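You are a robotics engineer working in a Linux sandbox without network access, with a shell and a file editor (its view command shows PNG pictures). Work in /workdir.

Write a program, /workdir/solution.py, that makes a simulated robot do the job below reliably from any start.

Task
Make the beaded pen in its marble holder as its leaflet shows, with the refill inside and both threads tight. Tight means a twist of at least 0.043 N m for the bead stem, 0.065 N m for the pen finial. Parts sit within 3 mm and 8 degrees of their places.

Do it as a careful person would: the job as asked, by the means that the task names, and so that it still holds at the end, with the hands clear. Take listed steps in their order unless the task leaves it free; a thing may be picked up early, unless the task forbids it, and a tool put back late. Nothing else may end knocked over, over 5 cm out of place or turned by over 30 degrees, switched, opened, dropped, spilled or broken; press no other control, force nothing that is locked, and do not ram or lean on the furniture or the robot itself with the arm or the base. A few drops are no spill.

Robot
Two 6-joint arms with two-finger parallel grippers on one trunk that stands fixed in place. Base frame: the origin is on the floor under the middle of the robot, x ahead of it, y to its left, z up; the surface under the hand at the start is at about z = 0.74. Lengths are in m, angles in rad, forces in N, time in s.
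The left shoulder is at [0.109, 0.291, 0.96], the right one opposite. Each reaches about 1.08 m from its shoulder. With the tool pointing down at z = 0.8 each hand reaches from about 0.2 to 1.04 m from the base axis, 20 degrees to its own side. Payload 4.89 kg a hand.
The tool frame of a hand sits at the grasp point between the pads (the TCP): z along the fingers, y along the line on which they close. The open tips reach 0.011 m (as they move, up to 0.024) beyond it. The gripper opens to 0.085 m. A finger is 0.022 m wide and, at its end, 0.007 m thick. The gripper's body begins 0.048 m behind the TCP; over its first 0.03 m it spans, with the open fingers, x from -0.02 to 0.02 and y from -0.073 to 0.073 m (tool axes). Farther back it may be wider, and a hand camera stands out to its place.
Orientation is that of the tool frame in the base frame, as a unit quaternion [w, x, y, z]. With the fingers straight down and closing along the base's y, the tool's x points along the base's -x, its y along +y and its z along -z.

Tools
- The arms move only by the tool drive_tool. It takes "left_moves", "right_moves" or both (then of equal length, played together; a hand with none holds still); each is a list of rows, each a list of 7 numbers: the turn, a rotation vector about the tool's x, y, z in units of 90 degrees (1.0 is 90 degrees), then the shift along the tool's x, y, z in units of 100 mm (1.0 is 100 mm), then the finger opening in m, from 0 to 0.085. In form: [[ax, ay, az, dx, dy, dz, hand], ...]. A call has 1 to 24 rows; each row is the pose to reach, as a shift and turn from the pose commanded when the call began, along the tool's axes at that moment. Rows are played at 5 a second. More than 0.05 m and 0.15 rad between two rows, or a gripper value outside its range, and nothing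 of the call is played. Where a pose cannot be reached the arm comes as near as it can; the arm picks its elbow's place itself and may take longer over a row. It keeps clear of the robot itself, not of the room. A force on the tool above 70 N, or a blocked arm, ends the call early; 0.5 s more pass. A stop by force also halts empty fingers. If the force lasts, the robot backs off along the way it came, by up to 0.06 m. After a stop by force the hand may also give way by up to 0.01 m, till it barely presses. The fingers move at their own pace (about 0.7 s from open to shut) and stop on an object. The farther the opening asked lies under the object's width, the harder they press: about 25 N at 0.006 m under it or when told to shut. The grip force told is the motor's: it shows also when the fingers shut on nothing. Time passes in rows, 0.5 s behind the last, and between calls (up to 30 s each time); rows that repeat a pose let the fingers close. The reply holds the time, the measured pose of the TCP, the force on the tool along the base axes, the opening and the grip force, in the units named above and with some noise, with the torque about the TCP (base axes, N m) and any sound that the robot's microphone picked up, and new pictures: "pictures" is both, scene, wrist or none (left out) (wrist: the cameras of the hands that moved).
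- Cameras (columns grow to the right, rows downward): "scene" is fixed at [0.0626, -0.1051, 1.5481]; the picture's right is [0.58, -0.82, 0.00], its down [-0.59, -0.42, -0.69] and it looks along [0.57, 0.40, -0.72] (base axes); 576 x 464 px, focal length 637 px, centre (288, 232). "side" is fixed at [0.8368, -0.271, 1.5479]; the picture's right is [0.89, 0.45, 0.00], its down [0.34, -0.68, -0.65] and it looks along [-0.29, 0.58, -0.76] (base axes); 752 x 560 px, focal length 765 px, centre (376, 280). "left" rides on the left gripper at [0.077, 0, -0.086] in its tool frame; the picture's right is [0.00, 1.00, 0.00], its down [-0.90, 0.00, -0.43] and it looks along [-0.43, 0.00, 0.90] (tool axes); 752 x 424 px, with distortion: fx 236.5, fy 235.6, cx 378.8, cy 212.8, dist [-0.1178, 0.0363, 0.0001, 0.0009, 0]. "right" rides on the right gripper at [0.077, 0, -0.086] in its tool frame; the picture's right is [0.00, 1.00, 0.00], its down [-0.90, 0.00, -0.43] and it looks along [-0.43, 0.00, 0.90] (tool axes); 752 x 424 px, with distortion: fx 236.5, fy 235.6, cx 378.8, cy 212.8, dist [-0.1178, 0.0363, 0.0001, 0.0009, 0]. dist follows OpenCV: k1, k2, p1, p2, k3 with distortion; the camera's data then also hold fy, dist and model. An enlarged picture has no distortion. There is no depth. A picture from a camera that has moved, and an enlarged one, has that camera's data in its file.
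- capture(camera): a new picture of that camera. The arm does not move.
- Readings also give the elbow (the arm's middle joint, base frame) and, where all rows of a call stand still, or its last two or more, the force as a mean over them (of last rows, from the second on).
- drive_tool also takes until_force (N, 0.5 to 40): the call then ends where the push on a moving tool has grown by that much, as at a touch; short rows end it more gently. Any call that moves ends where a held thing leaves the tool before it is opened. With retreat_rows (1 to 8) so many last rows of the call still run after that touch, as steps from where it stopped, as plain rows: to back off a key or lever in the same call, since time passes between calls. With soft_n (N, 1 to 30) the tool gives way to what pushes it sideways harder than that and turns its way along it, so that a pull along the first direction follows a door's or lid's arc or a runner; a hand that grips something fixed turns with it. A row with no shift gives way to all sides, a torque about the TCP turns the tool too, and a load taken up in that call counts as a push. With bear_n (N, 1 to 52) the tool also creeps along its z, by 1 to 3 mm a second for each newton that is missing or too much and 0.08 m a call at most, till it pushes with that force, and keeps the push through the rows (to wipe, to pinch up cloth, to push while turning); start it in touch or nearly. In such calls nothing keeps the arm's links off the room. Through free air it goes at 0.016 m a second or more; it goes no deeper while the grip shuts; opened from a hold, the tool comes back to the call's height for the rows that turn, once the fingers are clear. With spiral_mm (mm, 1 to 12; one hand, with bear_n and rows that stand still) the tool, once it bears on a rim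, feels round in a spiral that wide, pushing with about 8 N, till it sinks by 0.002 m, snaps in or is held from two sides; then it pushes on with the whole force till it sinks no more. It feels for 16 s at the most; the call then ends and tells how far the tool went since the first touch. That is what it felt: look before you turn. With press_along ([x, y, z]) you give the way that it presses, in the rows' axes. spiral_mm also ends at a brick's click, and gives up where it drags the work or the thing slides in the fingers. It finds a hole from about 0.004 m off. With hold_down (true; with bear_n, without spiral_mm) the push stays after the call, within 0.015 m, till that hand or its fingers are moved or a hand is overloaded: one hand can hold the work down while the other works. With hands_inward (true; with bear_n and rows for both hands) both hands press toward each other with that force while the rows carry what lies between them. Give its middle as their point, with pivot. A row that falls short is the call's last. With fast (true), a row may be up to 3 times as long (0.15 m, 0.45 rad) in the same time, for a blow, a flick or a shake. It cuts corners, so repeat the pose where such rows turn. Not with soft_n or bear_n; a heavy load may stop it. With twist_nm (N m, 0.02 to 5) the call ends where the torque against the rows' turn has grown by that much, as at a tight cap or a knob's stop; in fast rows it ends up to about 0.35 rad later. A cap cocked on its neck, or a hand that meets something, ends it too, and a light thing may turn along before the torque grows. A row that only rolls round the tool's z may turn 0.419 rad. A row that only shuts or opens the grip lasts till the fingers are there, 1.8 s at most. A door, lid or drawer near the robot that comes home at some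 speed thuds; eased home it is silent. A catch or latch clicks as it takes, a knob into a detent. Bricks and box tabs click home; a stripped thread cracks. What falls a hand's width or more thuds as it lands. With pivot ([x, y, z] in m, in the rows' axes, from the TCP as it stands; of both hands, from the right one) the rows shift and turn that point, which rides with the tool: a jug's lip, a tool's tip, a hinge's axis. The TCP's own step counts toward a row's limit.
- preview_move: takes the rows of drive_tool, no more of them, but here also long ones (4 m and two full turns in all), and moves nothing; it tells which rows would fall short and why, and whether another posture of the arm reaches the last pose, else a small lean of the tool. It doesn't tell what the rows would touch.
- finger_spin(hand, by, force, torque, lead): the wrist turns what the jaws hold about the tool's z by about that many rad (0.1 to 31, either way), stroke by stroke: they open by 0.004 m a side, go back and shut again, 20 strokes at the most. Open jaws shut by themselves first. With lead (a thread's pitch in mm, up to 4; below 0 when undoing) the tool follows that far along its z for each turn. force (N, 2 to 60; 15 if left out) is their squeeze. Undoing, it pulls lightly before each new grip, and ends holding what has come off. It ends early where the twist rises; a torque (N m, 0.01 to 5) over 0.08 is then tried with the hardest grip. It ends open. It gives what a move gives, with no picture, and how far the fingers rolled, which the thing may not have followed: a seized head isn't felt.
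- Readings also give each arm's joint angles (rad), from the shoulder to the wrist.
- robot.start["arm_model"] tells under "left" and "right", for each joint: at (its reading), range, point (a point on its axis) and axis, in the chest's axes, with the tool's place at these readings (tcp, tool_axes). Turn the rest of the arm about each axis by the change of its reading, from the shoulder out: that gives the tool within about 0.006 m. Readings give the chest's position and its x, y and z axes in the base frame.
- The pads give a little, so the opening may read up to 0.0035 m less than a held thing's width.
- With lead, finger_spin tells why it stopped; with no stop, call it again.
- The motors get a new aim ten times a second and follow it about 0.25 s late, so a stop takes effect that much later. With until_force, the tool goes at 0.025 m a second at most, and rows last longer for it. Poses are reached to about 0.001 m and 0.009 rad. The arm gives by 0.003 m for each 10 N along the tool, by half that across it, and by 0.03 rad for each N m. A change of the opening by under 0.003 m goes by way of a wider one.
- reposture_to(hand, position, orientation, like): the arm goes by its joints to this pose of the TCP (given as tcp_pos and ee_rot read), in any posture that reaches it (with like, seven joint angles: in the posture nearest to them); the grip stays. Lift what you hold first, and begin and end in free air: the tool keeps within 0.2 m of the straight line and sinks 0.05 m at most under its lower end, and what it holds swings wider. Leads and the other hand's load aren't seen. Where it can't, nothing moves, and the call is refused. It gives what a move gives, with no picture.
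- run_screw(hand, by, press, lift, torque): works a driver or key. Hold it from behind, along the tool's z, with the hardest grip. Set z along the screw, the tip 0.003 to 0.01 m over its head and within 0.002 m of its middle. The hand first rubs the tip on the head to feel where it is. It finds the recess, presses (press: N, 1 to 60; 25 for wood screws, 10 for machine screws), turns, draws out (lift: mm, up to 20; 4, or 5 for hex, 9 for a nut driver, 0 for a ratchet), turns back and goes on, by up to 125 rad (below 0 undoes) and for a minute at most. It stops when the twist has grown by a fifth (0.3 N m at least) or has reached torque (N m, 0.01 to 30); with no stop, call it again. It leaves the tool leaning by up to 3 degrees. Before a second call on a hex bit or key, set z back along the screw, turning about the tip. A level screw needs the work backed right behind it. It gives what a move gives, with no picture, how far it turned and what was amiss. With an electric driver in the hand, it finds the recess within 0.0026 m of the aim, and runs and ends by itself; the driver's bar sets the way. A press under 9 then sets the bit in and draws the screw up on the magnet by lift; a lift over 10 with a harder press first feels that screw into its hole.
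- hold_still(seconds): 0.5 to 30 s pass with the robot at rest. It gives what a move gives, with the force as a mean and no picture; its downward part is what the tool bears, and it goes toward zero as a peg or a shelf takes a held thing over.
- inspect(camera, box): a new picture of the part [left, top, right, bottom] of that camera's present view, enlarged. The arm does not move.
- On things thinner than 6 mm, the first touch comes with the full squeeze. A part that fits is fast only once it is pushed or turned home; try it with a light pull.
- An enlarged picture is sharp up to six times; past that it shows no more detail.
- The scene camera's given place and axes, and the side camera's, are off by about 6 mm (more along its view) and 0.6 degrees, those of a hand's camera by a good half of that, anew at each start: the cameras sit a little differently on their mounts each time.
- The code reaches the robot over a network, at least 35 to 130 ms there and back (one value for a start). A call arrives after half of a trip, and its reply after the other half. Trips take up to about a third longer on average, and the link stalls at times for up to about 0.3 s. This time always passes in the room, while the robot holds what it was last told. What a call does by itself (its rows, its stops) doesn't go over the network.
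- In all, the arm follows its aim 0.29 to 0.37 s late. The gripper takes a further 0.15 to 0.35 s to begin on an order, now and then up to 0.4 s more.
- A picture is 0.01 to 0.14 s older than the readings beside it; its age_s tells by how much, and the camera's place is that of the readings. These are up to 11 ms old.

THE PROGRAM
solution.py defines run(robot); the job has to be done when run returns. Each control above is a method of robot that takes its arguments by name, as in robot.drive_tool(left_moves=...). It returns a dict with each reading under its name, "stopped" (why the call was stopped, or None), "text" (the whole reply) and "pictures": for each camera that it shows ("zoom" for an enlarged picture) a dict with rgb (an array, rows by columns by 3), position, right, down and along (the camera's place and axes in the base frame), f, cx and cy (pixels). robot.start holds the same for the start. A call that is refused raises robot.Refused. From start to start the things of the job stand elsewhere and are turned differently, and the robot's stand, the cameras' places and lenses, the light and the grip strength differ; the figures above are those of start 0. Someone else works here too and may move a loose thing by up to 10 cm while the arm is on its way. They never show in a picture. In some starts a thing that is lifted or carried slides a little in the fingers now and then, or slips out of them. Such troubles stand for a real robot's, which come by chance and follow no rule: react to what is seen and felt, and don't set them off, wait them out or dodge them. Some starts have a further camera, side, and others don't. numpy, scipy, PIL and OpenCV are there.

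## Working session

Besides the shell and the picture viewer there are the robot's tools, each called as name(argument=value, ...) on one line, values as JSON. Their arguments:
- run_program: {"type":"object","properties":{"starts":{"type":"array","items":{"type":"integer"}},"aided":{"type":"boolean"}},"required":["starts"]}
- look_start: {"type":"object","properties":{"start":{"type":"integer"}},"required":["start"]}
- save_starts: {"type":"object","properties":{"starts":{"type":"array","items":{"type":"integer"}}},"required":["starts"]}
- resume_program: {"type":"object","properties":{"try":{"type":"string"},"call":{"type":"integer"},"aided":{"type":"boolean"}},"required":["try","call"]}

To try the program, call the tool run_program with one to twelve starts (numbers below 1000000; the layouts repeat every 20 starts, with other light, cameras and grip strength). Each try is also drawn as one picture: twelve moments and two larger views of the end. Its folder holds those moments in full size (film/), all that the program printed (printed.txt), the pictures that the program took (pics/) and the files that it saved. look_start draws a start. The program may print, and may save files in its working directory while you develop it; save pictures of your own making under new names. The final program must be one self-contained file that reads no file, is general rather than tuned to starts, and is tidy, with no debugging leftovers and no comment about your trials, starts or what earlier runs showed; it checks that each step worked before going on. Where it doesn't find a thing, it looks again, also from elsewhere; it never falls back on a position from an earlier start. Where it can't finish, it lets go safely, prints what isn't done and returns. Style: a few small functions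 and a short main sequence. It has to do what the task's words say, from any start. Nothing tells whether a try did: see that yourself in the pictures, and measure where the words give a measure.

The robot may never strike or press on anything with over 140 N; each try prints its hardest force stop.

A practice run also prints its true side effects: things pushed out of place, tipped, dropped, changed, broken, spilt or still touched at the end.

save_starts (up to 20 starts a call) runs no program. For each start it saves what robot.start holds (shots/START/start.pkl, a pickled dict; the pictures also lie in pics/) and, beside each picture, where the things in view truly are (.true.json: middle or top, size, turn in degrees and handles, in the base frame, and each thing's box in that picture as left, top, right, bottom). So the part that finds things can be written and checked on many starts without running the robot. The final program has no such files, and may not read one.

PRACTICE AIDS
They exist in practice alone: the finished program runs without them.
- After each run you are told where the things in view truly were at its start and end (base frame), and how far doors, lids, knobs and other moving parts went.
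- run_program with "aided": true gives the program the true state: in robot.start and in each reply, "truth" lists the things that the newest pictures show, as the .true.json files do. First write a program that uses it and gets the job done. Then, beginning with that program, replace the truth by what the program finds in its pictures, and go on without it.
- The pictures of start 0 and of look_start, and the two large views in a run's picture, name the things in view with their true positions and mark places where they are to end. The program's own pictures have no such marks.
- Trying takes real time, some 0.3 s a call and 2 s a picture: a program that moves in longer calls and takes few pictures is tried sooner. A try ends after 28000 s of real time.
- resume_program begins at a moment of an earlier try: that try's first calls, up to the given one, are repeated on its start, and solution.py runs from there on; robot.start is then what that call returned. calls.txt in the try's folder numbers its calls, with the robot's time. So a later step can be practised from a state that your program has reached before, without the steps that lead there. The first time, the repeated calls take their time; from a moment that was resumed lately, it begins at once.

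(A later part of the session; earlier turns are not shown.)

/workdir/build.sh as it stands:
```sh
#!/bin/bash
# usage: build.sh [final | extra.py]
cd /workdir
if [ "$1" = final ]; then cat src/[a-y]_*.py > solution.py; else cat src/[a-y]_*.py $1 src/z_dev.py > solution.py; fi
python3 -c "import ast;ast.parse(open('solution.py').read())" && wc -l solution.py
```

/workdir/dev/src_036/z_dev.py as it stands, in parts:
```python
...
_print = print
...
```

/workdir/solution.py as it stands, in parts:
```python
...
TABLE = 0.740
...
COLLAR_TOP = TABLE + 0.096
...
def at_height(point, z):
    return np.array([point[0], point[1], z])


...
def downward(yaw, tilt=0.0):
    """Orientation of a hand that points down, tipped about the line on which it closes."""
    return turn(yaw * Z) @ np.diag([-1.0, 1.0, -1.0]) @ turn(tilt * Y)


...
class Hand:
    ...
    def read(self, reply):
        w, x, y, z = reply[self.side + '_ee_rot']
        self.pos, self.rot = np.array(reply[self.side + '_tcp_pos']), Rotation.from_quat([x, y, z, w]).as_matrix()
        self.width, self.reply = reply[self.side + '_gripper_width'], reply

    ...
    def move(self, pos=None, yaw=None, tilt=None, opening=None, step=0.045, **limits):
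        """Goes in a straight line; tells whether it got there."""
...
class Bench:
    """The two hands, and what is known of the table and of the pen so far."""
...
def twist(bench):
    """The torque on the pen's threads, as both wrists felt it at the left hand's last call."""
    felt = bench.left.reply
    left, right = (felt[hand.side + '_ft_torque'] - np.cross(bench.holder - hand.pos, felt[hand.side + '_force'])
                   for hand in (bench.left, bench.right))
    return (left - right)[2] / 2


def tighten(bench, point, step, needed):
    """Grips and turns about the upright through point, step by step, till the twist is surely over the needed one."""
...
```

run_program(starts=[510,511,512,513,514,515,516,517,518,519], aided=false)

```text
start 510: the program ran to its end; ended at 641 s after 394 calls; force stops 0; side effects: none; picture: runs/037_start510/film.png
truly, at the start (base frame, m): pen barrel middle [0.491, 0.355, 0.783], turned -78.0 degrees; ink refill middle [0.447, 0.346, 0.777], turned -78.0 degrees; brass spacer bead middle [0.642, 0.262, 0.744], turned -90.0 degrees; teal clay bead middle [0.431, 0.022, 0.745], turned -137.0 degrees; pink clay bead middle [0.423, 0.095, 0.746], turned 59.0 degrees; daisy clay bead middle [0.608, 0.275, 0.748], turned -122.0 degrees; purple clay bead middle [0.466, 0.141, 0.746], turned 2.0 degrees; white clay bead middle [0.493, 0.081, 0.745], turned -176.0 degrees; brass spacer bead middle [0.331, 0.372, 0.744], turned 157.0 degrees; bead stem middle [0.403, 0.337, 0.818], turned -78.0 degrees; pen finial middle [0.517, 0.157, 0.747], turned -52.0 degrees; pendant box middle [0.535, -0.058, 0.749], turned -86.0 degrees; earring box middle [0.425, -0.058, 0.749], turned -86.0 degrees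; pink mailer left inner wall middle [0.443, -0.143, 0.741], turned to -0.0 degrees (shut 90.0, open 0.0); pen parts block middle [0.447, 0.346, 0.757], turned -78.0 degrees; pink mailer left wall top middle [0.443, -0.174, 0.741], turned to -0.0 degrees (shut 90.0, open 0.0)
truly, at the end (base frame, m): pen barrel middle [0.536, 0.23, 0.785], turned -75.0 degrees; ink refill middle [0.536, 0.231, 0.786], turned -70.0 degrees; brass spacer bead middle [0.537, 0.231, 0.908], turned -112.0 degrees; teal clay bead middle [0.536, 0.23, 0.849], turned 136.0 degrees; pink clay bead middle [0.536, 0.23, 0.86], turned -28.0 degrees; daisy clay bead middle [0.537, 0.23, 0.874], turned -45.0 degrees; purple clay bead middle [0.536, 0.231, 0.888], turned -84.0 degrees; white clay bead middle [0.536, 0.23, 0.899], turned 96.0 degrees; brass spacer bead middle [0.536, 0.23, 0.84], turned 70.0 degrees; bead stem middle [0.536, 0.23, 0.869], turned 76.0 degrees; pen finial middle [0.537, 0.23, 0.92], turned 48.0 degrees; pink mailer left lid wing middle [0.603, -0.221, 0.741], turned to 0.0 degrees (shut 90.0, open 0.0); pink mailer lid middle [0.602, -0.315, 0.741], turned to -0.0 degrees (shut 90.0, open 0.0); pink mailer left outer wall middle [0.443, -0.205, 0.741], turned to -0.0 degrees (shut 90.0, open 0.0); pink mailer left wall top middle [0.443, -0.174, 0.741], turned to -0.0 degrees (shut 90.0, open 0.0); pink mailer left inner wall middle [0.443, -0.143, 0.741], turned to -0.0 degrees (shut 90.0, open 0.0)
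truly, parts that move: pink mailer left inner wall turns from 90 (shut) to 0 (open) degrees: -0 at the start, -0 to -0 on the way, -0 at the end; pink mailer left wall top turns from 90 (shut) to 0 (open) degrees: -0 at the start, -0 to -0 on the way, -0 at the end; pink mailer left back ear turns from 90 (shut) to 0 (open) degrees: 0 at the start, 0 to 0 on the way, 0 at the end; pink mailer left lid wing turns from 90 (shut) to 0 (open) degrees: 0 at the start, 0 to 0 on the way, 0 at the end; pink mailer back wall turns from 90 (shut) to 0 (open) degrees: -0 at the start, -0 to -0 on the way, -0 at the end; pink mailer lid turns from 90 (shut) to 0 (open) degrees: -0 at the start, -0 to -0 on the way, -0 at the end; pink mailer left outer wall turns from 90 (shut) to 0 (open) degrees: -0 at the start, -0 to -0 on the way, -0 at the end
The pen is made.

start 511: the program ran to its end; ended at 579 s after 389 calls; force stops 0; side effects: none; picture: runs/037_start511/film.png
truly, at the start (base frame, m): pen barrel middle [0.652, 0.388, 0.783], turned -82.0 degrees; ink refill middle [0.607, 0.381, 0.777], turned -82.0 degrees; brass spacer bead middle [0.626, 0.136, 0.744], turned -39.0 degrees; teal clay bead middle [0.463, 0.356, 0.745], turned -113.0 degrees; pink clay bead middle [0.45, 0.092, 0.746], turned 118.0 degrees; daisy clay bead middle [0.508, 0.305, 0.748], turned -155.0 degrees; purple clay bead middle [0.387, 0.209, 0.746], turned 52.0 degrees; white clay bead middle [0.483, 0.178, 0.745], turned 124.0 degrees; brass spacer bead middle [0.448, 0.221, 0.744], turned -23.0 degrees; bead stem middle [0.563, 0.375, 0.818], turned -82.0 degrees; pen finial middle [0.499, 0.358, 0.747], turned -30.0 degrees; pendant box middle [0.585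, -0.058, 0.749], turned -86.0 degrees; earring box middle [0.475, -0.058, 0.749], turned -86.0 degrees; marble pen holder middle [0.585, 0.23, 0.761], turned -90.0 degrees; pink mailer left inner wall middle [0.493, -0.143, 0.741], turned to -0.0 degrees (shut 90.0, open 0.0); pen leaflet middle [0.834, 0.173, 0.873], turned -88.0 degrees
truly, at the end (base frame, m): pen barrel middle [0.586, 0.23, 0.785], turned -76.0 degrees; ink refill middle [0.586, 0.231, 0.786], turned -72.0 degrees; brass spacer bead middle [0.585, 0.231, 0.84], turned -142.0 degrees; teal clay bead middle [0.586, 0.23, 0.849], turned 163.0 degrees; pink clay bead middle [0.586, 0.23, 0.86], turned 37.0 degrees; daisy clay bead middle [0.586, 0.231, 0.874], turned 123.0 degrees; purple clay bead middle [0.586, 0.231, 0.888], turned -35.0 degrees; white clay bead middle [0.586, 0.231, 0.899], turned 44.0 degrees; brass spacer bead middle [0.586, 0.231, 0.908], turned -107.0 degrees; bead stem middle [0.586, 0.23, 0.869], turned 73.0 degrees; pen finial middle [0.586, 0.231, 0.92], turned 111.0 degrees; pink mailer left back ear middle [0.571, -0.214, 0.741], turned to 0.0 degrees (shut 90.0, open 0.0); pink mailer left outer wall middle [0.493, -0.205, 0.741], turned to -0.0 degrees (shut 90.0, open 0.0); pink mailer left wall top middle [0.493, -0.174, 0.741], turned to -0.0 degrees (shut 90.0, open 0.0); pink mailer left lid wing middle [0.653, -0.221, 0.741], turned to 0.0 degrees (shut 90.0, open 0.0); pink mailer back wall middle [0.573, -0.315, 0.741], turned to -0.0 degrees (shut 90.0, open 0.0)
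truly, parts that move: pink mailer left inner wall turns from 90 (shut) to 0 (open) degrees: -0 at the start, -0 to -0 on the way, -0 at the end; pink mailer left back ear turns from 90 (shut) to 0 (open) degrees: 0 at the start, 0 to 0 on the way, 0 at the end; pink mailer left outer wall turns from 90 (shut) to 0 (open) degrees: -0 at the start, -0 to -0 on the way, -0 at the end; pink mailer left wall top turns from 90 (shut) to 0 (open) degrees: -0 at the start, -0 to -0 on the way, -0 at the end; pink mailer left lid wing turns from 90 (shut) to 0 (open) degrees: 0 at the start, 0 to 0 on the way, 0 at the end; pink mailer back wall turns from 90 (shut) to 0 (open) degrees: -0 at the start, -0 to -0 on the way, -0 at the end
The pen is made.

start 512: the program ran to its end; ended at 601 s after 389 calls; force stops 0; side effects: none; picture: runs/037_start512/film.png
truly, at the start (base frame, m): pen barrel middle [0.681, 0.392, 0.783], turned -106.0 degrees; ink refill middle [0.638, 0.404, 0.777], turned -106.0 degrees; brass spacer bead middle [0.66, 0.329, 0.744], turned -93.0 degrees; teal clay bead middle [0.692, 0.331, 0.745], turned 103.0 degrees; pink clay bead middle [0.548, 0.291, 0.746], turned -24.0 degrees; daisy clay bead middle [0.502, 0.229, 0.748], turned -92.0 degrees; purple clay bead middle [0.562, 0.07, 0.746], turned -142.0 degrees; white clay bead middle [0.628, 0.101, 0.745], turned -29.0 degrees; brass spacer bead middle [0.725, 0.142, 0.744], turned 67.0 degrees; bead stem middle [0.595, 0.416, 0.818], turned -106.0 degrees; pen finial middle [0.514, 0.182, 0.747], turned -80.0 degrees; earring box middle [0.525, -0.058, 0.749], turned -86.0 degrees; pendant box middle [0.635, -0.058, 0.749], turned -86.0 degrees; pink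 mailer left inner wall middle [0.543, -0.143, 0.741], turned to -0.0 degrees (shut 90.0, open 0.0); pink mailer left wall top middle [0.543, -0.174, 0.741], turned to -0.0 degrees (shut 90.0, open 0.0); pen parts block middle [0.638, 0.404, 0.757], turned -106.0 degrees
truly, at the end (base frame, m): pen barrel middle [0.636, 0.23, 0.785], turned -113.0 degrees; ink refill middle [0.635, 0.229, 0.786], turned -111.0 degrees; brass spacer bead middle [0.636, 0.23, 0.908], turned -176.0 degrees; teal clay bead middle [0.636, 0.229, 0.849], turned -125.0 degrees; pink clay bead middle [0.636, 0.229, 0.86], turned -110.0 degrees; daisy clay bead middle [0.636, 0.229, 0.874], turned -175.0 degrees; purple clay bead middle [0.636, 0.23, 0.888], turned 142.0 degrees; white clay bead middle [0.636, 0.23, 0.899], turned -115.0 degrees; brass spacer bead middle [0.636, 0.229, 0.84], turned -17.0 degrees; bead stem middle [0.636, 0.23, 0.869], turned 17.0 degrees; pen finial middle [0.636, 0.229, 0.92], turned 53.0 degrees; pink mailer left outer wall middle [0.543, -0.205, 0.741], turned to -0.0 degrees (shut 90.0, open 0.0); pink mailer left wall top middle [0.543, -0.174, 0.741], turned to -0.0 degrees (shut 90.0, open 0.0); pink mailer left back ear middle [0.621, -0.214, 0.741], turned to 0.0 degrees (shut 90.0, open 0.0); pink mailer left inner wall middle [0.543, -0.143, 0.741], turned to -0.0 degrees (shut 90.0, open 0.0); pink mailer middle [0.543, -0.315, 0.741], turned -90.0 degrees
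truly, parts that move: pink mailer left inner wall turns from 90 (shut) to 0 (open) degrees: -0 at the start, -0 to -0 on the way, -0 at the end; pink mailer left wall top turns from 90 (shut) to 0 (open) degrees: -0 at the start, -0 to -0 on the way, -0 at the end; pink mailer left outer wall turns from 90 (shut) to 0 (open) degrees: -0 at the start, -0 to -0 on the way, -0 at the end; pink mailer left back ear turns from 90 (shut) to 0 (open) degrees: 0 at the start, 0 to 0 on the way, 0 at the end; pink mailer left front ear turns from 90 (shut) to 0 (open) degrees: -0 at the start, -0 to -0 on the way, -0 at the end
The pen is made.

start 513: the program ran to its end; ended at 571 s after 363 calls; force stops 0; side effects: none; picture: runs/037_start513/film.png
truly, at the start (base frame, m): pen barrel middle [0.784, 0.431, 0.783], turned -60.0 degrees; ink refill middle [0.745, 0.409, 0.777], turned -60.0 degrees; brass spacer bead middle [0.621, 0.303, 0.744], turned 156.0 degrees; teal clay bead middle [0.619, 0.241, 0.745], turned -60.0 degrees; pink clay bead middle [0.726, 0.125, 0.746], turned 34.0 degrees; daisy clay bead middle [0.586, 0.079, 0.748], turned -122.0 degrees; purple clay bead middle [0.703, 0.042, 0.746], turned -70.0 degrees; white clay bead middle [0.534, 0.02, 0.745], turned 57.0 degrees; brass spacer bead middle [0.803, 0.229, 0.744], turned 34.0 degrees; bead stem middle [0.706, 0.386, 0.818], turned -60.0 degrees; pen finial middle [0.659, 0.204, 0.747], turned 21.0 degrees; earring box middle [0.625, -0.058, 0.749], turned -86.0 degrees; pink mailer left inner wall middle [0.643, -0.143, 0.741], turned to -0.0 degrees (shut 90.0, open 0.0); pendant box middle [0.735, -0.058, 0.749], turned -86.0 degrees; pink mailer left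 wall top middle [0.643, -0.174, 0.741], turned to -0.0 degrees (shut 90.0, open 0.0); pink mailer left front ear middle [0.565, -0.214, 0.741], turned to -0.0 degrees (shut 90.0, open 0.0)
truly, at the end (base frame, m): pen barrel middle [0.735, 0.23, 0.785], turned -53.0 degrees; ink refill middle [0.735, 0.231, 0.786], turned -55.0 degrees; brass spacer bead middle [0.736, 0.23, 0.84], turned 76.0 degrees; teal clay bead middle [0.735, 0.23, 0.849], turned -129.0 degrees; pink clay bead middle [0.736, 0.23, 0.86], turned -42.0 degrees; daisy clay bead middle [0.736, 0.23, 0.874], turned 159.0 degrees; purple clay bead middle [0.736, 0.23, 0.888], turned -147.0 degrees; white clay bead middle [0.736, 0.23, 0.899], turned -21.0 degrees; brass spacer bead middle [0.737, 0.23, 0.908], turned -36.0 degrees; bead stem middle [0.736, 0.23, 0.869], turned 65.0 degrees; pen finial middle [0.736, 0.23, 0.92], turned 165.0 degrees; pink mailer left front ear middle [0.565, -0.214, 0.741], turned to -0.0 degrees (shut 90.0, open 0.0); pink mailer left outer wall middle [0.643, -0.205, 0.741], turned to -0.0 degrees (shut 90.0, open 0.0); pink mailer front wall middle [0.563, -0.315, 0.741], turned to 0.0 degrees (shut 90.0, open 0.0); pink mailer left wall top middle [0.643, -0.174, 0.741], turned to -0.0 degrees (shut 90.0, open 0.0); pink mailer left inner wall middle [0.643, -0.143, 0.741], turned to -0.0 degrees (shut 90.0, open 0.0)
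truly, parts that move: pink mailer left inner wall turns from 90 (shut) to 0 (open) degrees: -0 at the start, -0 to -0 on the way, -0 at the end; pink mailer left wall top turns from 90 (shut) to 0 (open) degrees: -0 at the start, -0 to -0 on the way, -0 at the end; pink mailer left front ear turns from 90 (shut) to 0 (open) degrees: -0 at the start, -0 to -0 on the way, -0 at the end; pink mailer left outer wall turns from 90 (shut) to 0 (open) degrees: -0 at the start, -0 to -0 on the way, -0 at the end; pink mailer front wall turns from 90 (shut) to 0 (open) degrees: 0 at the start, 0 to 0 on the way, 0 at the end
The pen is made.

start 514: the program ran to its end; ended at 637 s after 403 calls; force stops 0; side effects: none; picture: runs/037_start514/film.png
truly, at the start (base frame, m): pen barrel middle [0.658, 0.454, 0.783], turned -86.0 degrees; ink refill middle [0.613, 0.451, 0.777], turned -86.0 degrees; brass spacer bead middle [0.727, 0.379, 0.744], turned 152.0 degrees; teal clay bead middle [0.519, 0.146, 0.745], turned -85.0 degrees; pink clay bead middle [0.799, 0.292, 0.746], turned -155.0 degrees; daisy clay bead middle [0.614, 0.247, 0.748], turned -124.0 degrees; purple clay bead middle [0.671, 0.359, 0.746], turned 96.0 degrees; white clay bead middle [0.736, 0.411, 0.745], turned 174.0 degrees; brass spacer bead middle [0.567, 0.24, 0.744], turned -62.0 degrees; bead stem middle [0.568, 0.447, 0.818], turned -86.0 degrees; pen finial middle [0.502, 0.097, 0.747], turned 65.0 degrees; earring box middle [0.575, -0.008, 0.749], turned -86.0 degrees; pendant box middle [0.685, -0.008, 0.749], turned -86.0 degrees; pink mailer left inner wall middle [0.593, -0.093, 0.741], turned to -0.0 degrees (shut 90.0, open 0.0); pink mailer left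 wall top middle [0.593, -0.124, 0.741], turned to -0.0 degrees (shut 90.0, open 0.0); pink mailer left outer wall middle [0.593, -0.155, 0.741], turned to -0.0 degrees (shut 90.0, open 0.0)
truly, at the end (base frame, m): pen barrel middle [0.686, 0.28, 0.785], turned -82.0 degrees; ink refill middle [0.686, 0.281, 0.786], turned -80.0 degrees; brass spacer bead middle [0.686, 0.281, 0.84], turned -111.0 degrees; teal clay bead middle [0.686, 0.28, 0.849], turned -173.0 degrees; pink clay bead middle [0.686, 0.28, 0.86], turned -79.0 degrees; daisy clay bead middle [0.686, 0.281, 0.874], turned 153.0 degrees; purple clay bead middle [0.686, 0.281, 0.888], turned 175.0 degrees; white clay bead middle [0.686, 0.281, 0.899], turned 107.0 degrees; brass spacer bead middle [0.686, 0.281, 0.908], turned -143.0 degrees; bead stem middle [0.686, 0.281, 0.869], turned 70.0 degrees; pen finial middle [0.686, 0.281, 0.92], turned -151.0 degrees; pink mailer middle [0.593, -0.265, 0.741], turned -90.0 degrees; pink mailer front wall middle [0.513, -0.265, 0.741], turned to 0.0 degrees (shut 90.0, open 0.0); pink mailer left front ear middle [0.515, -0.164, 0.741], turned to -0.0 degrees (shut 90.0, open 0.0); pink mailer left outer wall middle [0.593, -0.155, 0.741], turned to -0.0 degrees (shut 90.0, open 0.0); pink mailer left wall top middle [0.593, -0.124, 0.741], turned to -0.0 degrees (shut 90.0, open 0.0)
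truly, parts that move: pink mailer left inner wall turns from 90 (shut) to 0 (open) degrees: -0 at the start, -0 to -0 on the way, -0 at the end; pink mailer left wall top turns from 90 (shut) to 0 (open) degrees: -0 at the start, -0 to -0 on the way, -0 at the end; pink mailer left outer wall turns from 90 (shut) to 0 (open) degrees: -0 at the start, -0 to -0 on the way, -0 at the end; pink mailer front wall turns from 90 (shut) to 0 (open) degrees: 0 at the start, 0 to 0 on the way, 0 at the end; pink mailer left front ear turns from 90 (shut) to 0 (open) degrees: -0 at the start, -0 to -0 on the way, -0 at the end
The pen is made.

start 515: the program ran to its end; ended at 597 s after 380 calls; force stops 0; side effects: none; picture: runs/037_start515/film.png
truly, at the start (base frame, m): pen barrel middle [0.669, 0.345, 0.783], turned -114.0 degrees; ink refill middle [0.628, 0.363, 0.777], turned -114.0 degrees; brass spacer bead middle [0.586, 0.009, 0.744], turned 29.0 degrees; teal clay bead middle [0.57, 0.208, 0.745], turned 156.0 degrees; pink clay bead middle [0.769, 0.232, 0.746], turned 98.0 degrees; daisy clay bead middle [0.624, 0.103, 0.748], turned 33.0 degrees; purple clay bead middle [0.565, 0.26, 0.746], turned 152.0 degrees; white clay bead middle [0.49, 0.133, 0.745], turned -36.0 degrees; brass spacer bead middle [0.631, 0.145, 0.744], turned 97.0 degrees; bead stem middle [0.587, 0.381, 0.818], turned -114.0 degrees; pen finial middle [0.558, 0.076, 0.747], turned 151.0 degrees; pen parts block middle [0.628, 0.363, 0.757], turned -114.0 degrees; earring box middle [0.575, -0.058, 0.749], turned -86.0 degrees; marble pen holder middle [0.685, 0.23, 0.761], turned -90.0 degrees; pink mailer left inner wall middle [0.593, -0.143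, 0.741], turned to -0.0 degrees (shut 90.0, open 0.0); pink mailer left wall top middle [0.593, -0.174, 0.741], turned to -0.0 degrees (shut 90.0, open 0.0)
truly, at the end (base frame, m): pen barrel middle [0.686, 0.23, 0.785], turned -115.0 degrees; ink refill middle [0.686, 0.23, 0.786], turned -123.0 degrees; brass spacer bead middle [0.686, 0.23, 0.84], turned -42.0 degrees; teal clay bead middle [0.686, 0.23, 0.849], turned 69.0 degrees; pink clay bead middle [0.686, 0.23, 0.86], turned 16.0 degrees; daisy clay bead middle [0.686, 0.23, 0.874], turned -49.0 degrees; purple clay bead middle [0.686, 0.23, 0.888], turned 64.0 degrees; white clay bead middle [0.686, 0.23, 0.899], turned -128.0 degrees; brass spacer bead middle [0.687, 0.23, 0.908], turned 6.0 degrees; bead stem middle [0.686, 0.23, 0.869], turned 11.0 degrees; pen finial middle [0.687, 0.23, 0.92], turned -73.0 degrees; pink mailer left outer wall middle [0.593, -0.205, 0.741], turned to -0.0 degrees (shut 90.0, open 0.0); pink mailer left front ear middle [0.515, -0.214, 0.741], turned to -0.0 degrees (shut 90.0, open 0.0); pink mailer left wall top middle [0.593, -0.174, 0.741], turned to -0.0 degrees (shut 90.0, open 0.0); pink mailer left inner wall middle [0.593, -0.143, 0.741], turned to -0.0 degrees (shut 90.0, open 0.0); pink mailer middle [0.593, -0.315, 0.741], turned -90.0 degrees
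truly, parts that move: pink mailer left inner wall turns from 90 (shut) to 0 (open) degrees: -0 at the start, -0 to -0 on the way, -0 at the end; pink mailer left wall top turns from 90 (shut) to 0 (open) degrees: -0 at the start, -0 to -0 on the way, -0 at the end; pink mailer left outer wall turns from 90 (shut) to 0 (open) degrees: -0 at the start, -0 to -0 on the way, -0 at the end; pink mailer left front ear turns from 90 (shut) to 0 (open) degrees: -0 at the start, -0 to -0 on the way, -0 at the end
The pen is made.

start 516: the program ran to its end; ended at 552 s after 345 calls; force stops 0; side effects: none; picture: runs/037_start516/film.png
truly, at the start (base frame, m): pen barrel middle [0.668, 0.403, 0.783], turned -62.0 degrees; ink refill middle [0.629, 0.381, 0.777], turned -62.0 degrees; brass spacer bead middle [0.616, 0.033, 0.744], turned 149.0 degrees; teal clay bead middle [0.664, 0.142, 0.745], turned -142.0 degrees; pink clay bead middle [0.571, 0.153, 0.746], turned -87.0 degrees; daisy clay bead middle [0.566, 0.295, 0.748], turned -83.0 degrees; purple clay bead middle [0.777, 0.099, 0.746], turned -165.0 degrees; white clay bead middle [0.809, 0.152, 0.745], turned 72.0 degrees; brass spacer bead middle [0.561, 0.108, 0.744], turned 115.0 degrees; bead stem middle [0.589, 0.36, 0.818], turned -62.0 degrees; pen finial middle [0.738, 0.153, 0.747], turned 14.0 degrees; pen parts block middle [0.629, 0.381, 0.757], turned -62.0 degrees; earring box middle [0.625, -0.058, 0.749], turned -86.0 degrees; pink mailer left front ear middle [0.565, -0.214, 0.741], turned to -0.0 degrees (shut 90.0, open 0.0); pink mailer left inner wall middle [0.643, -0.143, 0.741], turned to -0.0 degrees (shut 90.0, open 0.0); pink mailer left wall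 top middle [0.643, -0.174, 0.741], turned to -0.0 degrees (shut 90.0, open 0.0)
truly, at the end (base frame, m): pen barrel middle [0.735, 0.23, 0.785], turned -54.0 degrees; ink refill middle [0.736, 0.229, 0.786], turned -64.0 degrees; brass spacer bead middle [0.735, 0.231, 0.84], turned 46.0 degrees; teal clay bead middle [0.735, 0.231, 0.849], turned 148.0 degrees; pink clay bead middle [0.736, 0.231, 0.86], turned -176.0 degrees; daisy clay bead middle [0.735, 0.231, 0.874], turned -171.0 degrees; purple clay bead middle [0.736, 0.231, 0.888], turned 79.0 degrees; white clay bead middle [0.736, 0.231, 0.899], turned -13.0 degrees; brass spacer bead middle [0.736, 0.231, 0.908], turned 29.0 degrees; bead stem middle [0.736, 0.231, 0.869], turned 67.0 degrees; pen finial middle [0.736, 0.231, 0.92], turned -175.0 degrees; pink mailer left front ear middle [0.565, -0.214, 0.741], turned to -0.0 degrees (shut 90.0, open 0.0); pink mailer left outer wall middle [0.643, -0.205, 0.741], turned to -0.0 degrees (shut 90.0, open 0.0); pink mailer front wall middle [0.563, -0.315, 0.741], turned to 0.0 degrees (shut 90.0, open 0.0); pink mailer left wall top middle [0.643, -0.174, 0.741], turned to -0.0 degrees (shut 90.0, open 0.0); pink mailer left inner wall middle [0.643, -0.143, 0.741], turned to -0.0 degrees (shut 90.0, open 0.0)
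truly, parts that move: pink mailer left front ear turns from 90 (shut) to 0 (open) degrees: -0 at the start, -0 to -0 on the way, -0 at the end; pink mailer left inner wall turns from 90 (shut) to 0 (open) degrees: -0 at the start, -0 to -0 on the way, -0 at the end; pink mailer left wall top turns from 90 (shut) to 0 (open) degrees: -0 at the start, -0 to -0 on the way, -0 at the end; pink mailer left outer wall turns from 90 (shut) to 0 (open) degrees: -0 at the start, -0 to -0 on the way, -0 at the end; pink mailer front wall turns from 90 (shut) to 0 (open) degrees: 0 at the start, 0 to 0 on the way, 0 at the end
The pen is made.

start 517: the program ran to its end; ended at 609 s after 387 calls; force stops 0; side effects: none; picture: runs/037_start517/film.png
truly, at the start (base frame, m): pen barrel middle [0.582, 0.503, 0.783], turned -81.0 degrees; ink refill middle [0.537, 0.496, 0.777], turned -81.0 degrees; brass spacer bead middle [0.512, 0.381, 0.744], turned 90.0 degrees; teal clay bead middle [0.469, 0.282, 0.745], turned -108.0 degrees; pink clay bead middle [0.669, 0.333, 0.746], turned -33.0 degrees; daisy clay bead middle [0.657, 0.246, 0.748], turned 123.0 degrees; purple clay bead middle [0.506, 0.286, 0.746], turned -50.0 degrees; white clay bead middle [0.58, 0.208, 0.745], turned 174.0 degrees; brass spacer bead middle [0.396, 0.323, 0.744], turned 117.0 degrees; bead stem middle [0.493, 0.489, 0.818], turned -81.0 degrees; pen finial middle [0.493, 0.194, 0.747], turned -75.0 degrees; pen parts block middle [0.537, 0.496, 0.757], turned -81.0 degrees; earring box middle [0.475, 0.042, 0.749], turned -86.0 degrees; pendant box middle [0.585, 0.042, 0.749], turned -86.0 degrees; pink mailer left inner wall middle [0.493, -0.043, 0.741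], turned to -0.0 degrees (shut 90.0, open 0.0); marble pen holder middle [0.585, 0.33, 0.761], turned -90.0 degrees
truly, at the end (base frame, m): pen barrel middle [0.585, 0.33, 0.785], turned -72.0 degrees; ink refill middle [0.586, 0.33, 0.786], turned -43.0 degrees; brass spacer bead middle [0.585, 0.331, 0.84], turned 6.0 degrees; teal clay bead middle [0.585, 0.331, 0.849], turned 173.0 degrees; pink clay bead middle [0.585, 0.331, 0.86], turned 42.0 degrees; daisy clay bead middle [0.585, 0.331, 0.874], turned 57.0 degrees; purple clay bead middle [0.586, 0.331, 0.888], turned -130.0 degrees; white clay bead middle [0.586, 0.331, 0.899], turned 98.0 degrees; brass spacer bead middle [0.586, 0.331, 0.908], turned 35.0 degrees; bead stem middle [0.585, 0.331, 0.869], turned -59.0 degrees; pen finial middle [0.586, 0.331, 0.92], turned 69.0 degrees; pink mailer back wall middle [0.573, -0.215, 0.741], turned to -0.0 degrees (shut 90.0, open 0.0); pink mailer middle [0.493, -0.215, 0.741], turned -90.0 degrees; pink mailer lid middle [0.652, -0.215, 0.741], turned to -0.0 degrees (shut 90.0, open 0.0); pink mailer right back ear middle [0.571, -0.316, 0.741], turned to 0.0 degrees (shut 90.0, open 0.0); pink mailer left back ear middle [0.571, -0.114, 0.741], turned to 0.0 degrees (shut 90.0, open 0.0)
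truly, parts that move: pink mailer left inner wall turns from 90 (shut) to 0 (open) degrees: -0 at the start, -0 to -0 on the way, -0 at the end; pink mailer back wall turns from 90 (shut) to 0 (open) degrees: -0 at the start, -0 to -0 on the way, -0 at the end; pink mailer lid turns from 90 (shut) to 0 (open) degrees: -0 at the start, -0 to -0 on the way, -0 at the end; pink mailer right back ear turns from 90 (shut) to 0 (open) degrees: 0 at the start, 0 to 0 on the way, 0 at the end; pink mailer left back ear turns from 90 (shut) to 0 (open) degrees: 0 at the start, 0 to 0 on the way, 0 at the end
The pen is made.

start 518: the program ran to its end; ended at 599 s after 363 calls; force stops 0; side effects: none; picture: runs/037_start518/film.png
truly, at the start (base frame, m): pen barrel middle [0.681, 0.337, 0.783], turned -80.0 degrees; ink refill middle [0.637, 0.329, 0.777], turned -80.0 degrees; brass spacer bead middle [0.74, 0.299, 0.744], turned -170.0 degrees; teal clay bead middle [0.492, 0.35, 0.745], turned 162.0 degrees; pink clay bead middle [0.559, 0.164, 0.746], turned 40.0 degrees; daisy clay bead middle [0.473, 0.166, 0.748], turned -13.0 degrees; purple clay bead middle [0.673, 0.076, 0.746], turned 153.0 degrees; white clay bead middle [0.568, 0.078, 0.745], turned 61.0 degrees; brass spacer bead middle [0.62, 0.063, 0.744], turned 157.0 degrees; bead stem middle [0.592, 0.321, 0.818], turned -80.0 degrees; pen finial middle [0.523, 0.261, 0.747], turned -46.0 degrees; earring box middle [0.525, -0.058, 0.749], turned -86.0 degrees; pen parts block middle [0.637, 0.329, 0.757], turned -80.0 degrees; pink mailer left inner wall middle [0.543, -0.143, 0.741], turned to -0.0 degrees (shut 90.0, open 0.0); pendant box middle [0.635, -0.058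, 0.749], turned -86.0 degrees; pink mailer left wall top middle [0.543, -0.174, 0.741], turned to -0.0 degrees (shut 90.0, open 0.0)
truly, at the end (base frame, m): pen barrel middle [0.635, 0.23, 0.785], turned -78.0 degrees; ink refill middle [0.634, 0.229, 0.786], turned -71.0 degrees; brass spacer bead middle [0.634, 0.229, 0.908], turned -92.0 degrees; teal clay bead middle [0.634, 0.229, 0.849], turned 85.0 degrees; pink clay bead middle [0.634, 0.229, 0.86], turned -35.0 degrees; daisy clay bead middle [0.634, 0.23, 0.874], turned -92.0 degrees; purple clay bead middle [0.634, 0.229, 0.888], turned 69.0 degrees; white clay bead middle [0.634, 0.229, 0.899], turned -24.0 degrees; brass spacer bead middle [0.635, 0.229, 0.84], turned -130.0 degrees; bead stem middle [0.634, 0.229, 0.869], turned 77.0 degrees; pen finial middle [0.633, 0.229, 0.92], turned 97.0 degrees; pink mailer left outer wall middle [0.543, -0.205, 0.741], turned to -0.0 degrees (shut 90.0, open 0.0); pink mailer left wall top middle [0.543, -0.174, 0.741], turned to -0.0 degrees (shut 90.0, open 0.0); pink mailer left back ear middle [0.621, -0.214, 0.741], turned to 0.0 degrees (shut 90.0, open 0.0); pink mailer left inner wall middle [0.543, -0.143, 0.741], turned to -0.0 degrees (shut 90.0, open 0.0); pink mailer left front ear middle [0.465, -0.214, 0.741], turned to -0.0 degrees (shut 90.0, open 0.0)
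truly, parts that move: pink mailer left inner wall turns from 90 (shut) to 0 (open) degrees: -0 at the start, -0 to -0 on the way, -0 at the end; pink mailer left wall top turns from 90 (shut) to 0 (open) degrees: -0 at the start, -0 to -0 on the way, -0 at the end; pink mailer left outer wall turns from 90 (shut) to 0 (open) degrees: -0 at the start, -0 to -0 on the way, -0 at the end; pink mailer left back ear turns from 90 (shut) to 0 (open) degrees: 0 at the start, 0 to 0 on the way, 0 at the end; pink mailer left front ear turns from 90 (shut) to 0 (open) degrees: -0 at the start, -0 to -0 on the way, -0 at the end
The pen is made.

start 519: the program ran to its end; ended at 594 s after 390 calls; force stops 0; side effects: none; picture: runs/037_start519/film.png
truly, at the start (base frame, m): pen barrel middle [0.676, 0.384, 0.783], turned -82.0 degrees; ink refill middle [0.632, 0.378, 0.777], turned -82.0 degrees; brass spacer bead middle [0.629, 0.308, 0.744], turned 92.0 degrees; teal clay bead middle [0.554, 0.038, 0.745], turned 26.0 degrees; pink clay bead middle [0.635, 0.112, 0.746], turned 89.0 degrees; daisy clay bead middle [0.601, 0.151, 0.748], turned -28.0 degrees; purple clay bead middle [0.69, 0.296, 0.746], turned -95.0 degrees; white clay bead middle [0.474, 0.122, 0.745], turned 147.0 degrees; brass spacer bead middle [0.631, 0.077, 0.744], turned 88.0 degrees; bead stem middle [0.587, 0.371, 0.818], turned -82.0 degrees; pen finial middle [0.603, 0.11, 0.747], turned 91.0 degrees; earring box middle [0.525, -0.058, 0.749], turned -86.0 degrees; pendant box middle [0.635, -0.058, 0.749], turned -86.0 degrees; pink mailer left inner wall middle [0.543, -0.143, 0.741], turned to -0.0 degrees (shut 90.0, open 0.0); pink mailer left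 wall top middle [0.543, -0.174, 0.741], turned to -0.0 degrees (shut 90.0, open 0.0); pen parts block middle [0.632, 0.378, 0.757], turned -82.0 degrees
truly, at the end (base frame, m): pen barrel middle [0.636, 0.23, 0.785], turned -79.0 degrees; ink refill middle [0.636, 0.23, 0.786], turned -75.0 degrees; brass spacer bead middle [0.636, 0.23, 0.84], turned -179.0 degrees; teal clay bead middle [0.636, 0.231, 0.849], turned -45.0 degrees; pink clay bead middle [0.636, 0.231, 0.86], turned 3.0 degrees; daisy clay bead middle [0.636, 0.23, 0.874], turned 48.0 degrees; purple clay bead middle [0.636, 0.231, 0.888], turned -177.0 degrees; white clay bead middle [0.636, 0.231, 0.899], turned 58.0 degrees; brass spacer bead middle [0.637, 0.231, 0.908], turned 3.0 degrees; bead stem middle [0.636, 0.23, 0.869], turned 70.0 degrees; pen finial middle [0.636, 0.231, 0.92], turned -136.0 degrees; pink mailer left outer wall middle [0.543, -0.205, 0.741], turned to -0.0 degrees (shut 90.0, open 0.0); pink mailer left wall top middle [0.543, -0.174, 0.741], turned to -0.0 degrees (shut 90.0, open 0.0); pink mailer left back ear middle [0.621, -0.214, 0.741], turned to 0.0 degrees (shut 90.0, open 0.0); pink mailer left inner wall middle [0.543, -0.143, 0.741], turned to -0.0 degrees (shut 90.0, open 0.0); pink mailer middle [0.543, -0.315, 0.741], turned -90.0 degrees
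truly, parts that move: pink mailer left inner wall turns from 90 (shut) to 0 (open) degrees: -0 at the start, -0 to -0 on the way, -0 at the end; pink mailer left wall top turns from 90 (shut) to 0 (open) degrees: -0 at the start, -0 to -0 on the way, -0 at the end; pink mailer left outer wall turns from 90 (shut) to 0 (open) degrees: -0 at the start, -0 to -0 on the way, -0 at the end; pink mailer left back ear turns from 90 (shut) to 0 (open) degrees: 0 at the start, 0 to 0 on the way, 0 at the end; pink mailer left front ear turns from 90 (shut) to 0 (open) degrees: -0 at the start, -0 to -0 on the way, -0 at the end
The pen is made.
```

```bash
cd /workdir; for r in 037_start517 037_start516 037_start519; do echo == $r; awk '{t=$2+0; printf "%s:%s%.1f ", $1, ($4=="inspect"?"I":""), t-p; p=t} END{print ""}' runs/$r/calls.txt | tr ' ' '\n' | sed -n 66,170p | tr '\n' ' '; echo; done; cat runs/037_start517/printed.txt; grep -L "^The pen is made" runs/03[67]_*/printed.txt; grep -l Trouble runs/03[67]_*/printed.txt; cat dev/x9.py
```

```text
== 037_start517
66:2.9 67:I0.1 68:1.0 69:1.5 70:1.4 71:1.3 72:4.9 73:1.0 74:I0.1 75:3.8 76:1.1 77:2.6 78:1.7 79:1.4 80:0.9 81:0.9 82:1.1 83:I0.1 84:I0.1 85:1.8 86:0.9 87:1.0 88:1.4 89:0.9 90:3.4 91:1.3 92:3.3 93:1.4 94:3.3 95:1.3 96:3.3 97:1.4 98:3.3 99:1.1 100:3.4 101:1.3 102:3.5 103:1.4 104:3.3 105:1.3 106:3.3 107:1.3 108:1.2 109:4.3 110:1.1 111:2.0 112:0.9 113:1.6 114:1.0 115:0.9 116:0.9 117:0.9 118:1.0 119:0.9 120:1.0 121:1.0 122:0.9 123:1.4 124:1.5 125:1.5 126:1.5 127:3.1 128:2.2 129:I0.1 130:1.2 131:7.7 132:I0.1 133:1.8 134:1.5 135:1.3 136:1.8 137:1.1 138:I0.1 139:1.7 140:I0.1 141:I0.4 142:1.6 143:1.1 144:0.9 145:4.3 146:1.3 147:1.4 148:0.9 149:I0.1 150:3.1 151:I0.1 152:1.2 153:7.8 154:I0.1 155:1.8 156:1.3 157:1.3 158:1.7 159:1.3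 160:I0.2 161:1.5 162:I0.1 163:I0.4 164:1.7 165:0.9 166:4.5 167:1.3 168:1.4 169:1.0 170:I0.0 
== 037_start516
66:1.0 67:1.5 68:1.3 69:1.1 70:4.1 71:1.1 72:I0.0 73:2.9 74:1.1 75:2.5 76:0.9 77:1.5 78:0.9 79:0.9 80:1.0 81:I0.0 82:I0.1 83:1.8 84:0.9 85:0.9 86:1.5 87:0.9 88:3.1 89:1.3 90:3.3 91:1.3 92:3.3 93:1.1 94:3.3 95:1.4 96:3.2 97:1.4 98:3.3 99:1.3 100:3.3 101:1.7 102:3.3 103:1.3 104:3.3 105:1.3 106:1.2 107:4.0 108:1.2 109:1.9 110:0.9 111:1.5 112:0.9 113:0.9 114:0.9 115:0.9 116:1.7 117:1.5 118:1.3 119:1.5 120:2.7 121:2.2 122:I0.1 123:1.1 124:7.7 125:I0.0 126:1.8 127:1.5 128:1.3 129:1.8 130:2.1 131:I0.1 132:1.5 133:I0.1 134:I0.4 135:1.5 136:4.5 137:1.4 138:1.3 139:0.9 140:I0.0 141:3.1 142:I0.0 143:1.2 144:7.7 145:I0.1 146:3.6 147:1.6 148:1.3 149:1.7 150:1.3 151:0.9 152:I0.1 153:1.5 154:I0.1 155:I0.3 156:1.6 157:1.1 158:4.3 159:1.3 160:1.3 161:0.9 162:I0.1 163:3.0 164:I0.1 165:1.1 166:7.7 167:I0.1 168:3.4 169:1.5 170:1.3 
== 037_start519
66:1.0 67:I0.1 68:2.8 69:I0.0 70:0.9 71:1.5 72:1.2 73:1.3 74:4.8 75:0.9 76:I0.0 77:2.6 78:1.1 79:2.4 80:0.9 81:1.4 82:0.9 83:0.9 84:1.0 85:I0.0 86:I0.1 87:1.7 88:1.4 89:0.9 90:3.0 91:1.3 92:3.2 93:1.5 94:3.2 95:1.7 96:3.3 97:1.4 98:3.3 99:1.6 100:3.3 101:1.2 102:3.3 103:1.3 104:3.2 105:1.5 106:3.2 107:1.3 108:1.1 109:4.0 110:1.1 111:2.1 112:0.9 113:1.4 114:0.9 115:0.8 116:0.9 117:0.8 118:0.9 119:1.7 120:1.4 121:1.5 122:1.4 123:2.7 124:2.0 125:I0.1 126:3.4 127:7.6 128:I0.1 129:3.4 130:3.1 131:I0.0 132:3.0 133:I0.0 134:1.1 135:7.7 136:I0.0 137:1.7 138:1.5 139:1.2 140:1.7 141:1.0 142:0.9 143:I0.0 144:1.5 145:I0.1 146:I0.4 147:1.5 148:4.3 149:1.4 150:1.2 151:0.9 152:I0.0 153:2.2 154:I0.0 155:2.0 156:7.7 157:I0.0 158:1.8 159:1.3 160:1.2 161:1.7 162:1.6 163:0.9 164:I0.0 165:1.5 166:I0.0 167:I0.5 168:1.5 169:0.8 170:4.3 
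The pen is made.


_tighten0 = tighten
def tighten(bench, point, step, needed):
    _tighten0(bench, point, step, needed)
    hand = bench.left
    lever = hand.aim[1].T @ (point - hand.aim[0])
    out = []
    for i in range(20):
        yaw = hand.yaw - step
        hand.move(point - downward(yaw, hand.tilt) @ lever, yaw)
        out.append('%.2f' % twist(bench) + ('*' + hand.reply['text'][-80:] if 'heard' in hand.reply['text'] else ''))
    _print('over', needed, hand.reply['left_grasp_force'], ' '.join(out))
```

```bash
cd /workdir; md5sum solution.py dev/solution_036.py; cat > dev/x12.py <<'E'
# probe: how much twist is on the thread at the moment when tighten() returned
def _main(robot):
    bench = Bench(robot); hand = bench.left
    bench.holder = np.array([0.585, 0.33, TABLE]); hand.opening = 0.0
    def mean(n):
        felt = []
        for _ in range(n):
            hand.read(robot.hold_still(seconds=0.5)); felt.append(twist(bench))
        return '%.3f +- %.3f' % (np.mean(felt), np.std(felt) / np.sqrt(n))
    _print('width', hand.width, 'grip', robot.start['left_grasp_force'], 'yaw %.2f tilt %.2f' % (hand.yaw, hand.tilt), 'twist at rest', mean(30))
    point = at_height(bench.holder, COLLAR_TOP - 0.0055)
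    lever = hand.aim[1].T @ (point - hand.aim[0])
    for i in range(4):
        yaw = hand.yaw - 0.05
        hand.move(point - downward(yaw, hand.tilt) @ lever, yaw)
        _print('step', i + 1, mean(8))
E
./build.sh dev/x12.py
```

```text
454c956584371146e0c9164d795d7cd5  solution.py
454c956584371146e0c9164d795d7cd5  dev/solution_036.py
1191 solution.py
```

resume_program(try="037_start517", call=122, aided=true)

```text
start 517: the program ran to its end; ended at 262 s after 68 calls; force stops 0; side effects: pn barrel is still touched; pn stem is still touched; picture: runs/038_start517/film.png
truly, at the start (base frame, m): pen barrel middle [0.582, 0.503, 0.783], turned -81.0 degrees; ink refill middle [0.537, 0.496, 0.777], turned -81.0 degrees; brass spacer bead middle [0.512, 0.381, 0.744], turned 90.0 degrees; teal clay bead middle [0.469, 0.282, 0.745], turned -108.0 degrees; pink clay bead middle [0.669, 0.333, 0.746], turned -33.0 degrees; daisy clay bead middle [0.657, 0.246, 0.748], turned 123.0 degrees; purple clay bead middle [0.506, 0.286, 0.746], turned -50.0 degrees; white clay bead middle [0.58, 0.208, 0.745], turned 174.0 degrees; brass spacer bead middle [0.396, 0.323, 0.744], turned 117.0 degrees; bead stem middle [0.493, 0.489, 0.818], turned -81.0 degrees; pen finial middle [0.493, 0.194, 0.747], turned -75.0 degrees; pen parts block middle [0.537, 0.496, 0.757], turned -81.0 degrees; earring box middle [0.475, 0.042, 0.749], turned -86.0 degrees; pendant box middle [0.585, 0.042, 0.749], turned -86.0 degrees; pink mailer left inner wall middle [0.493, -0.043, 0.741], turned to -0.0 degrees (shut 90.0, open 0.0); marble pen holder middle [0.585, 0.33, 0.761], turned -90.0 degrees
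truly, at the end (base frame, m): pen barrel middle [0.584, 0.33, 0.786], turned -74.0 degrees; ink refill middle [0.585, 0.33, 0.788], turned -44.0 degrees; brass spacer bead middle [0.512, 0.381, 0.744], turned 90.0 degrees; teal clay bead middle [0.469, 0.282, 0.745], turned -108.0 degrees; pink clay bead middle [0.669, 0.333, 0.746], turned -33.0 degrees; daisy clay bead middle [0.657, 0.246, 0.748], turned 123.0 degrees; purple clay bead middle [0.506, 0.286, 0.746], turned -50.0 degrees; white clay bead middle [0.58, 0.208, 0.745], turned 174.0 degrees; brass spacer bead middle [0.396, 0.323, 0.744], turned 117.0 degrees; bead stem middle [0.584, 0.33, 0.87], turned -60.0 degrees; pen finial middle [0.493, 0.194, 0.747], turned -75.0 degrees; marble pen holder middle [0.584, 0.33, 0.761], turned -90.0 degrees; pen parts block middle [0.537, 0.496, 0.757], turned -82.0 degrees; pen leaflet middle [0.807, 0.303, 0.873], turned -92.0 degrees; pendant box middle [0.585, 0.042, 0.749], turned -86.0 degrees; earring box middle [0.475, 0.042, 0.749], turned -86.0 degrees
truly, parts that move: pink mailer left inner wall turns from 90 (shut) to 0 (open) degrees: -0 at the start, -0 to -0 on the way, -0 at the end; pink mailer back wall turns from 90 (shut) to 0 (open) degrees: -0 at the start, -0 to -0 on the way, -0 at the end; pink mailer lid turns from 90 (shut) to 0 (open) degrees: -0 at the start, -0 to -0 on the way, -0 at the end; pink mailer right back ear turns from 90 (shut) to 0 (open) degrees: 0 at the start, 0 to 0 on the way, 0 at the end; pink mailer left back ear turns from 90 (shut) to 0 (open) degrees: 0 at the start, 0 to 0 on the way, 0 at the end
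width 0.0129 grip 24.6 yaw -0.69 tilt -0.50 twist at rest 0.020 +- 0.004
step 1 0.043 +- 0.006
step 2 0.057 +- 0.006
step 3 0.069 +- 0.003
step 4 0.080 +- 0.007
sim 262 s, real 86 s, 0 pictures
```

```bash
cd /workdir; grep -E "twist|hold_" runs/038_start517/trace.txt | grep twist | awk '{printf "%s:%s ", $1, $NF} END{print ""}'; sed -n 112,124p runs/037_start517/calls.txt; cat > dev/x12.py <<'E'
# probe: the twist during the program's nine tightening steps, then while the hand rests
def _main(robot):
    bench = Bench(robot); hand = bench.left
    bench.holder = np.array([0.585, 0.33, TABLE]); hand.opening = 0.0
    point = at_height(bench.holder, COLLAR_TOP - 0.0055)
    lever = hand.aim[1].T @ (point - hand.aim[0])
    def swing(step):
        yaw = hand.yaw - step
        hand.move(point - downward(yaw, hand.tilt) @ lever, yaw)
        return twist(bench)
    def angles():
        t = robot.capture(camera='left').get('truth', [])
        return [{k: v for k, v in x.items() if k in ('name', 'centre', 'turn', 'turned', 'yaw', 'tilt', 'foot_top_z', 'turn_deg')} for x in t if 'stem' in x['name'] or 'barrel' in x['name']]
    _print('before', angles())
    _print('steps', ' '.join('%.3f' % swing(0.05) for _ in range(9)), 'yaw %.2f' % hand.yaw)
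    felt = []
    for _ in range(24):
        hand.read(robot.hold_still(seconds=0.5)); felt.append(twist(bench))
    _print('rest, means of 4', np.round(np.reshape(felt, (-1, 4)).mean(1), 3).tolist())
    _print('after', angles())
    _print('more steps', ' '.join('%.3f' % swing(0.05) for _ in range(8)))
    _print('after more', angles())
E
./build.sh dev/x12.py
```

```text
189.9:0.0493 191.0:0.0565 192.1:0.0426 193.2:0.0466 194.3:0.0418 195.4:0.0548 196.6:0.0362 197.7:0.049 198.8:0.0186 199.9:0.0144 201.0:0.0305 202.1:0.0428 203.2:0.0053 204.4:0.0005 205.5:0.0237 206.6:0.02 207.7:-0.0119 208.8:0.0168 209.9:0.0117 211.0:0.0311 212.1:-0.0002 213.2:0.0163 214.4:-0.0061 215.5:0.0043 216.6:0.0008 217.8:-0.0053 218.9:-0.0019 220.0:0.0008 221.1:0.0029 222.2:-0.0008 224.2:0.061 225.4:0.0685 226.5:0.0524 227.6:0.033 228.7:0.0413 229.8:0.0364 231.0:0.0311 232.1:0.0163 234.1:0.0912 235.2:0.0618 236.3:0.0578 237.4:0.0697 238.6:0.0456 239.7:0.0478 240.8:0.0526 241.9:0.0332 244.1:0.0868 245.2:0.0683 246.3:0.067 247.4:0.0617 248.6:0.0721 249.7:0.0682 250.8:0.0777 251.9:0.0525 254.0:0.1244 255.1:0.0846 256.2:0.0825 257.3:0.0822 258.4:0.0703 259.6:0.0531 260.7:0.0762 261.8:0.0668 
112 178.4 s drive_tool
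113 180.0 s drive_tool
114 181.0 s drive_tool
115 181.9 s drive_tool
116 182.8 s drive_tool
117 183.7 s drive_tool
118 184.7 s drive_tool
119 185.6 s drive_tool
120 186.6 s drive_tool
121 187.6 s drive_tool
122 188.5 s drive_tool
123 189.9 s drive_tool
124 191.4 s drive_tool
1197 solution.py
```

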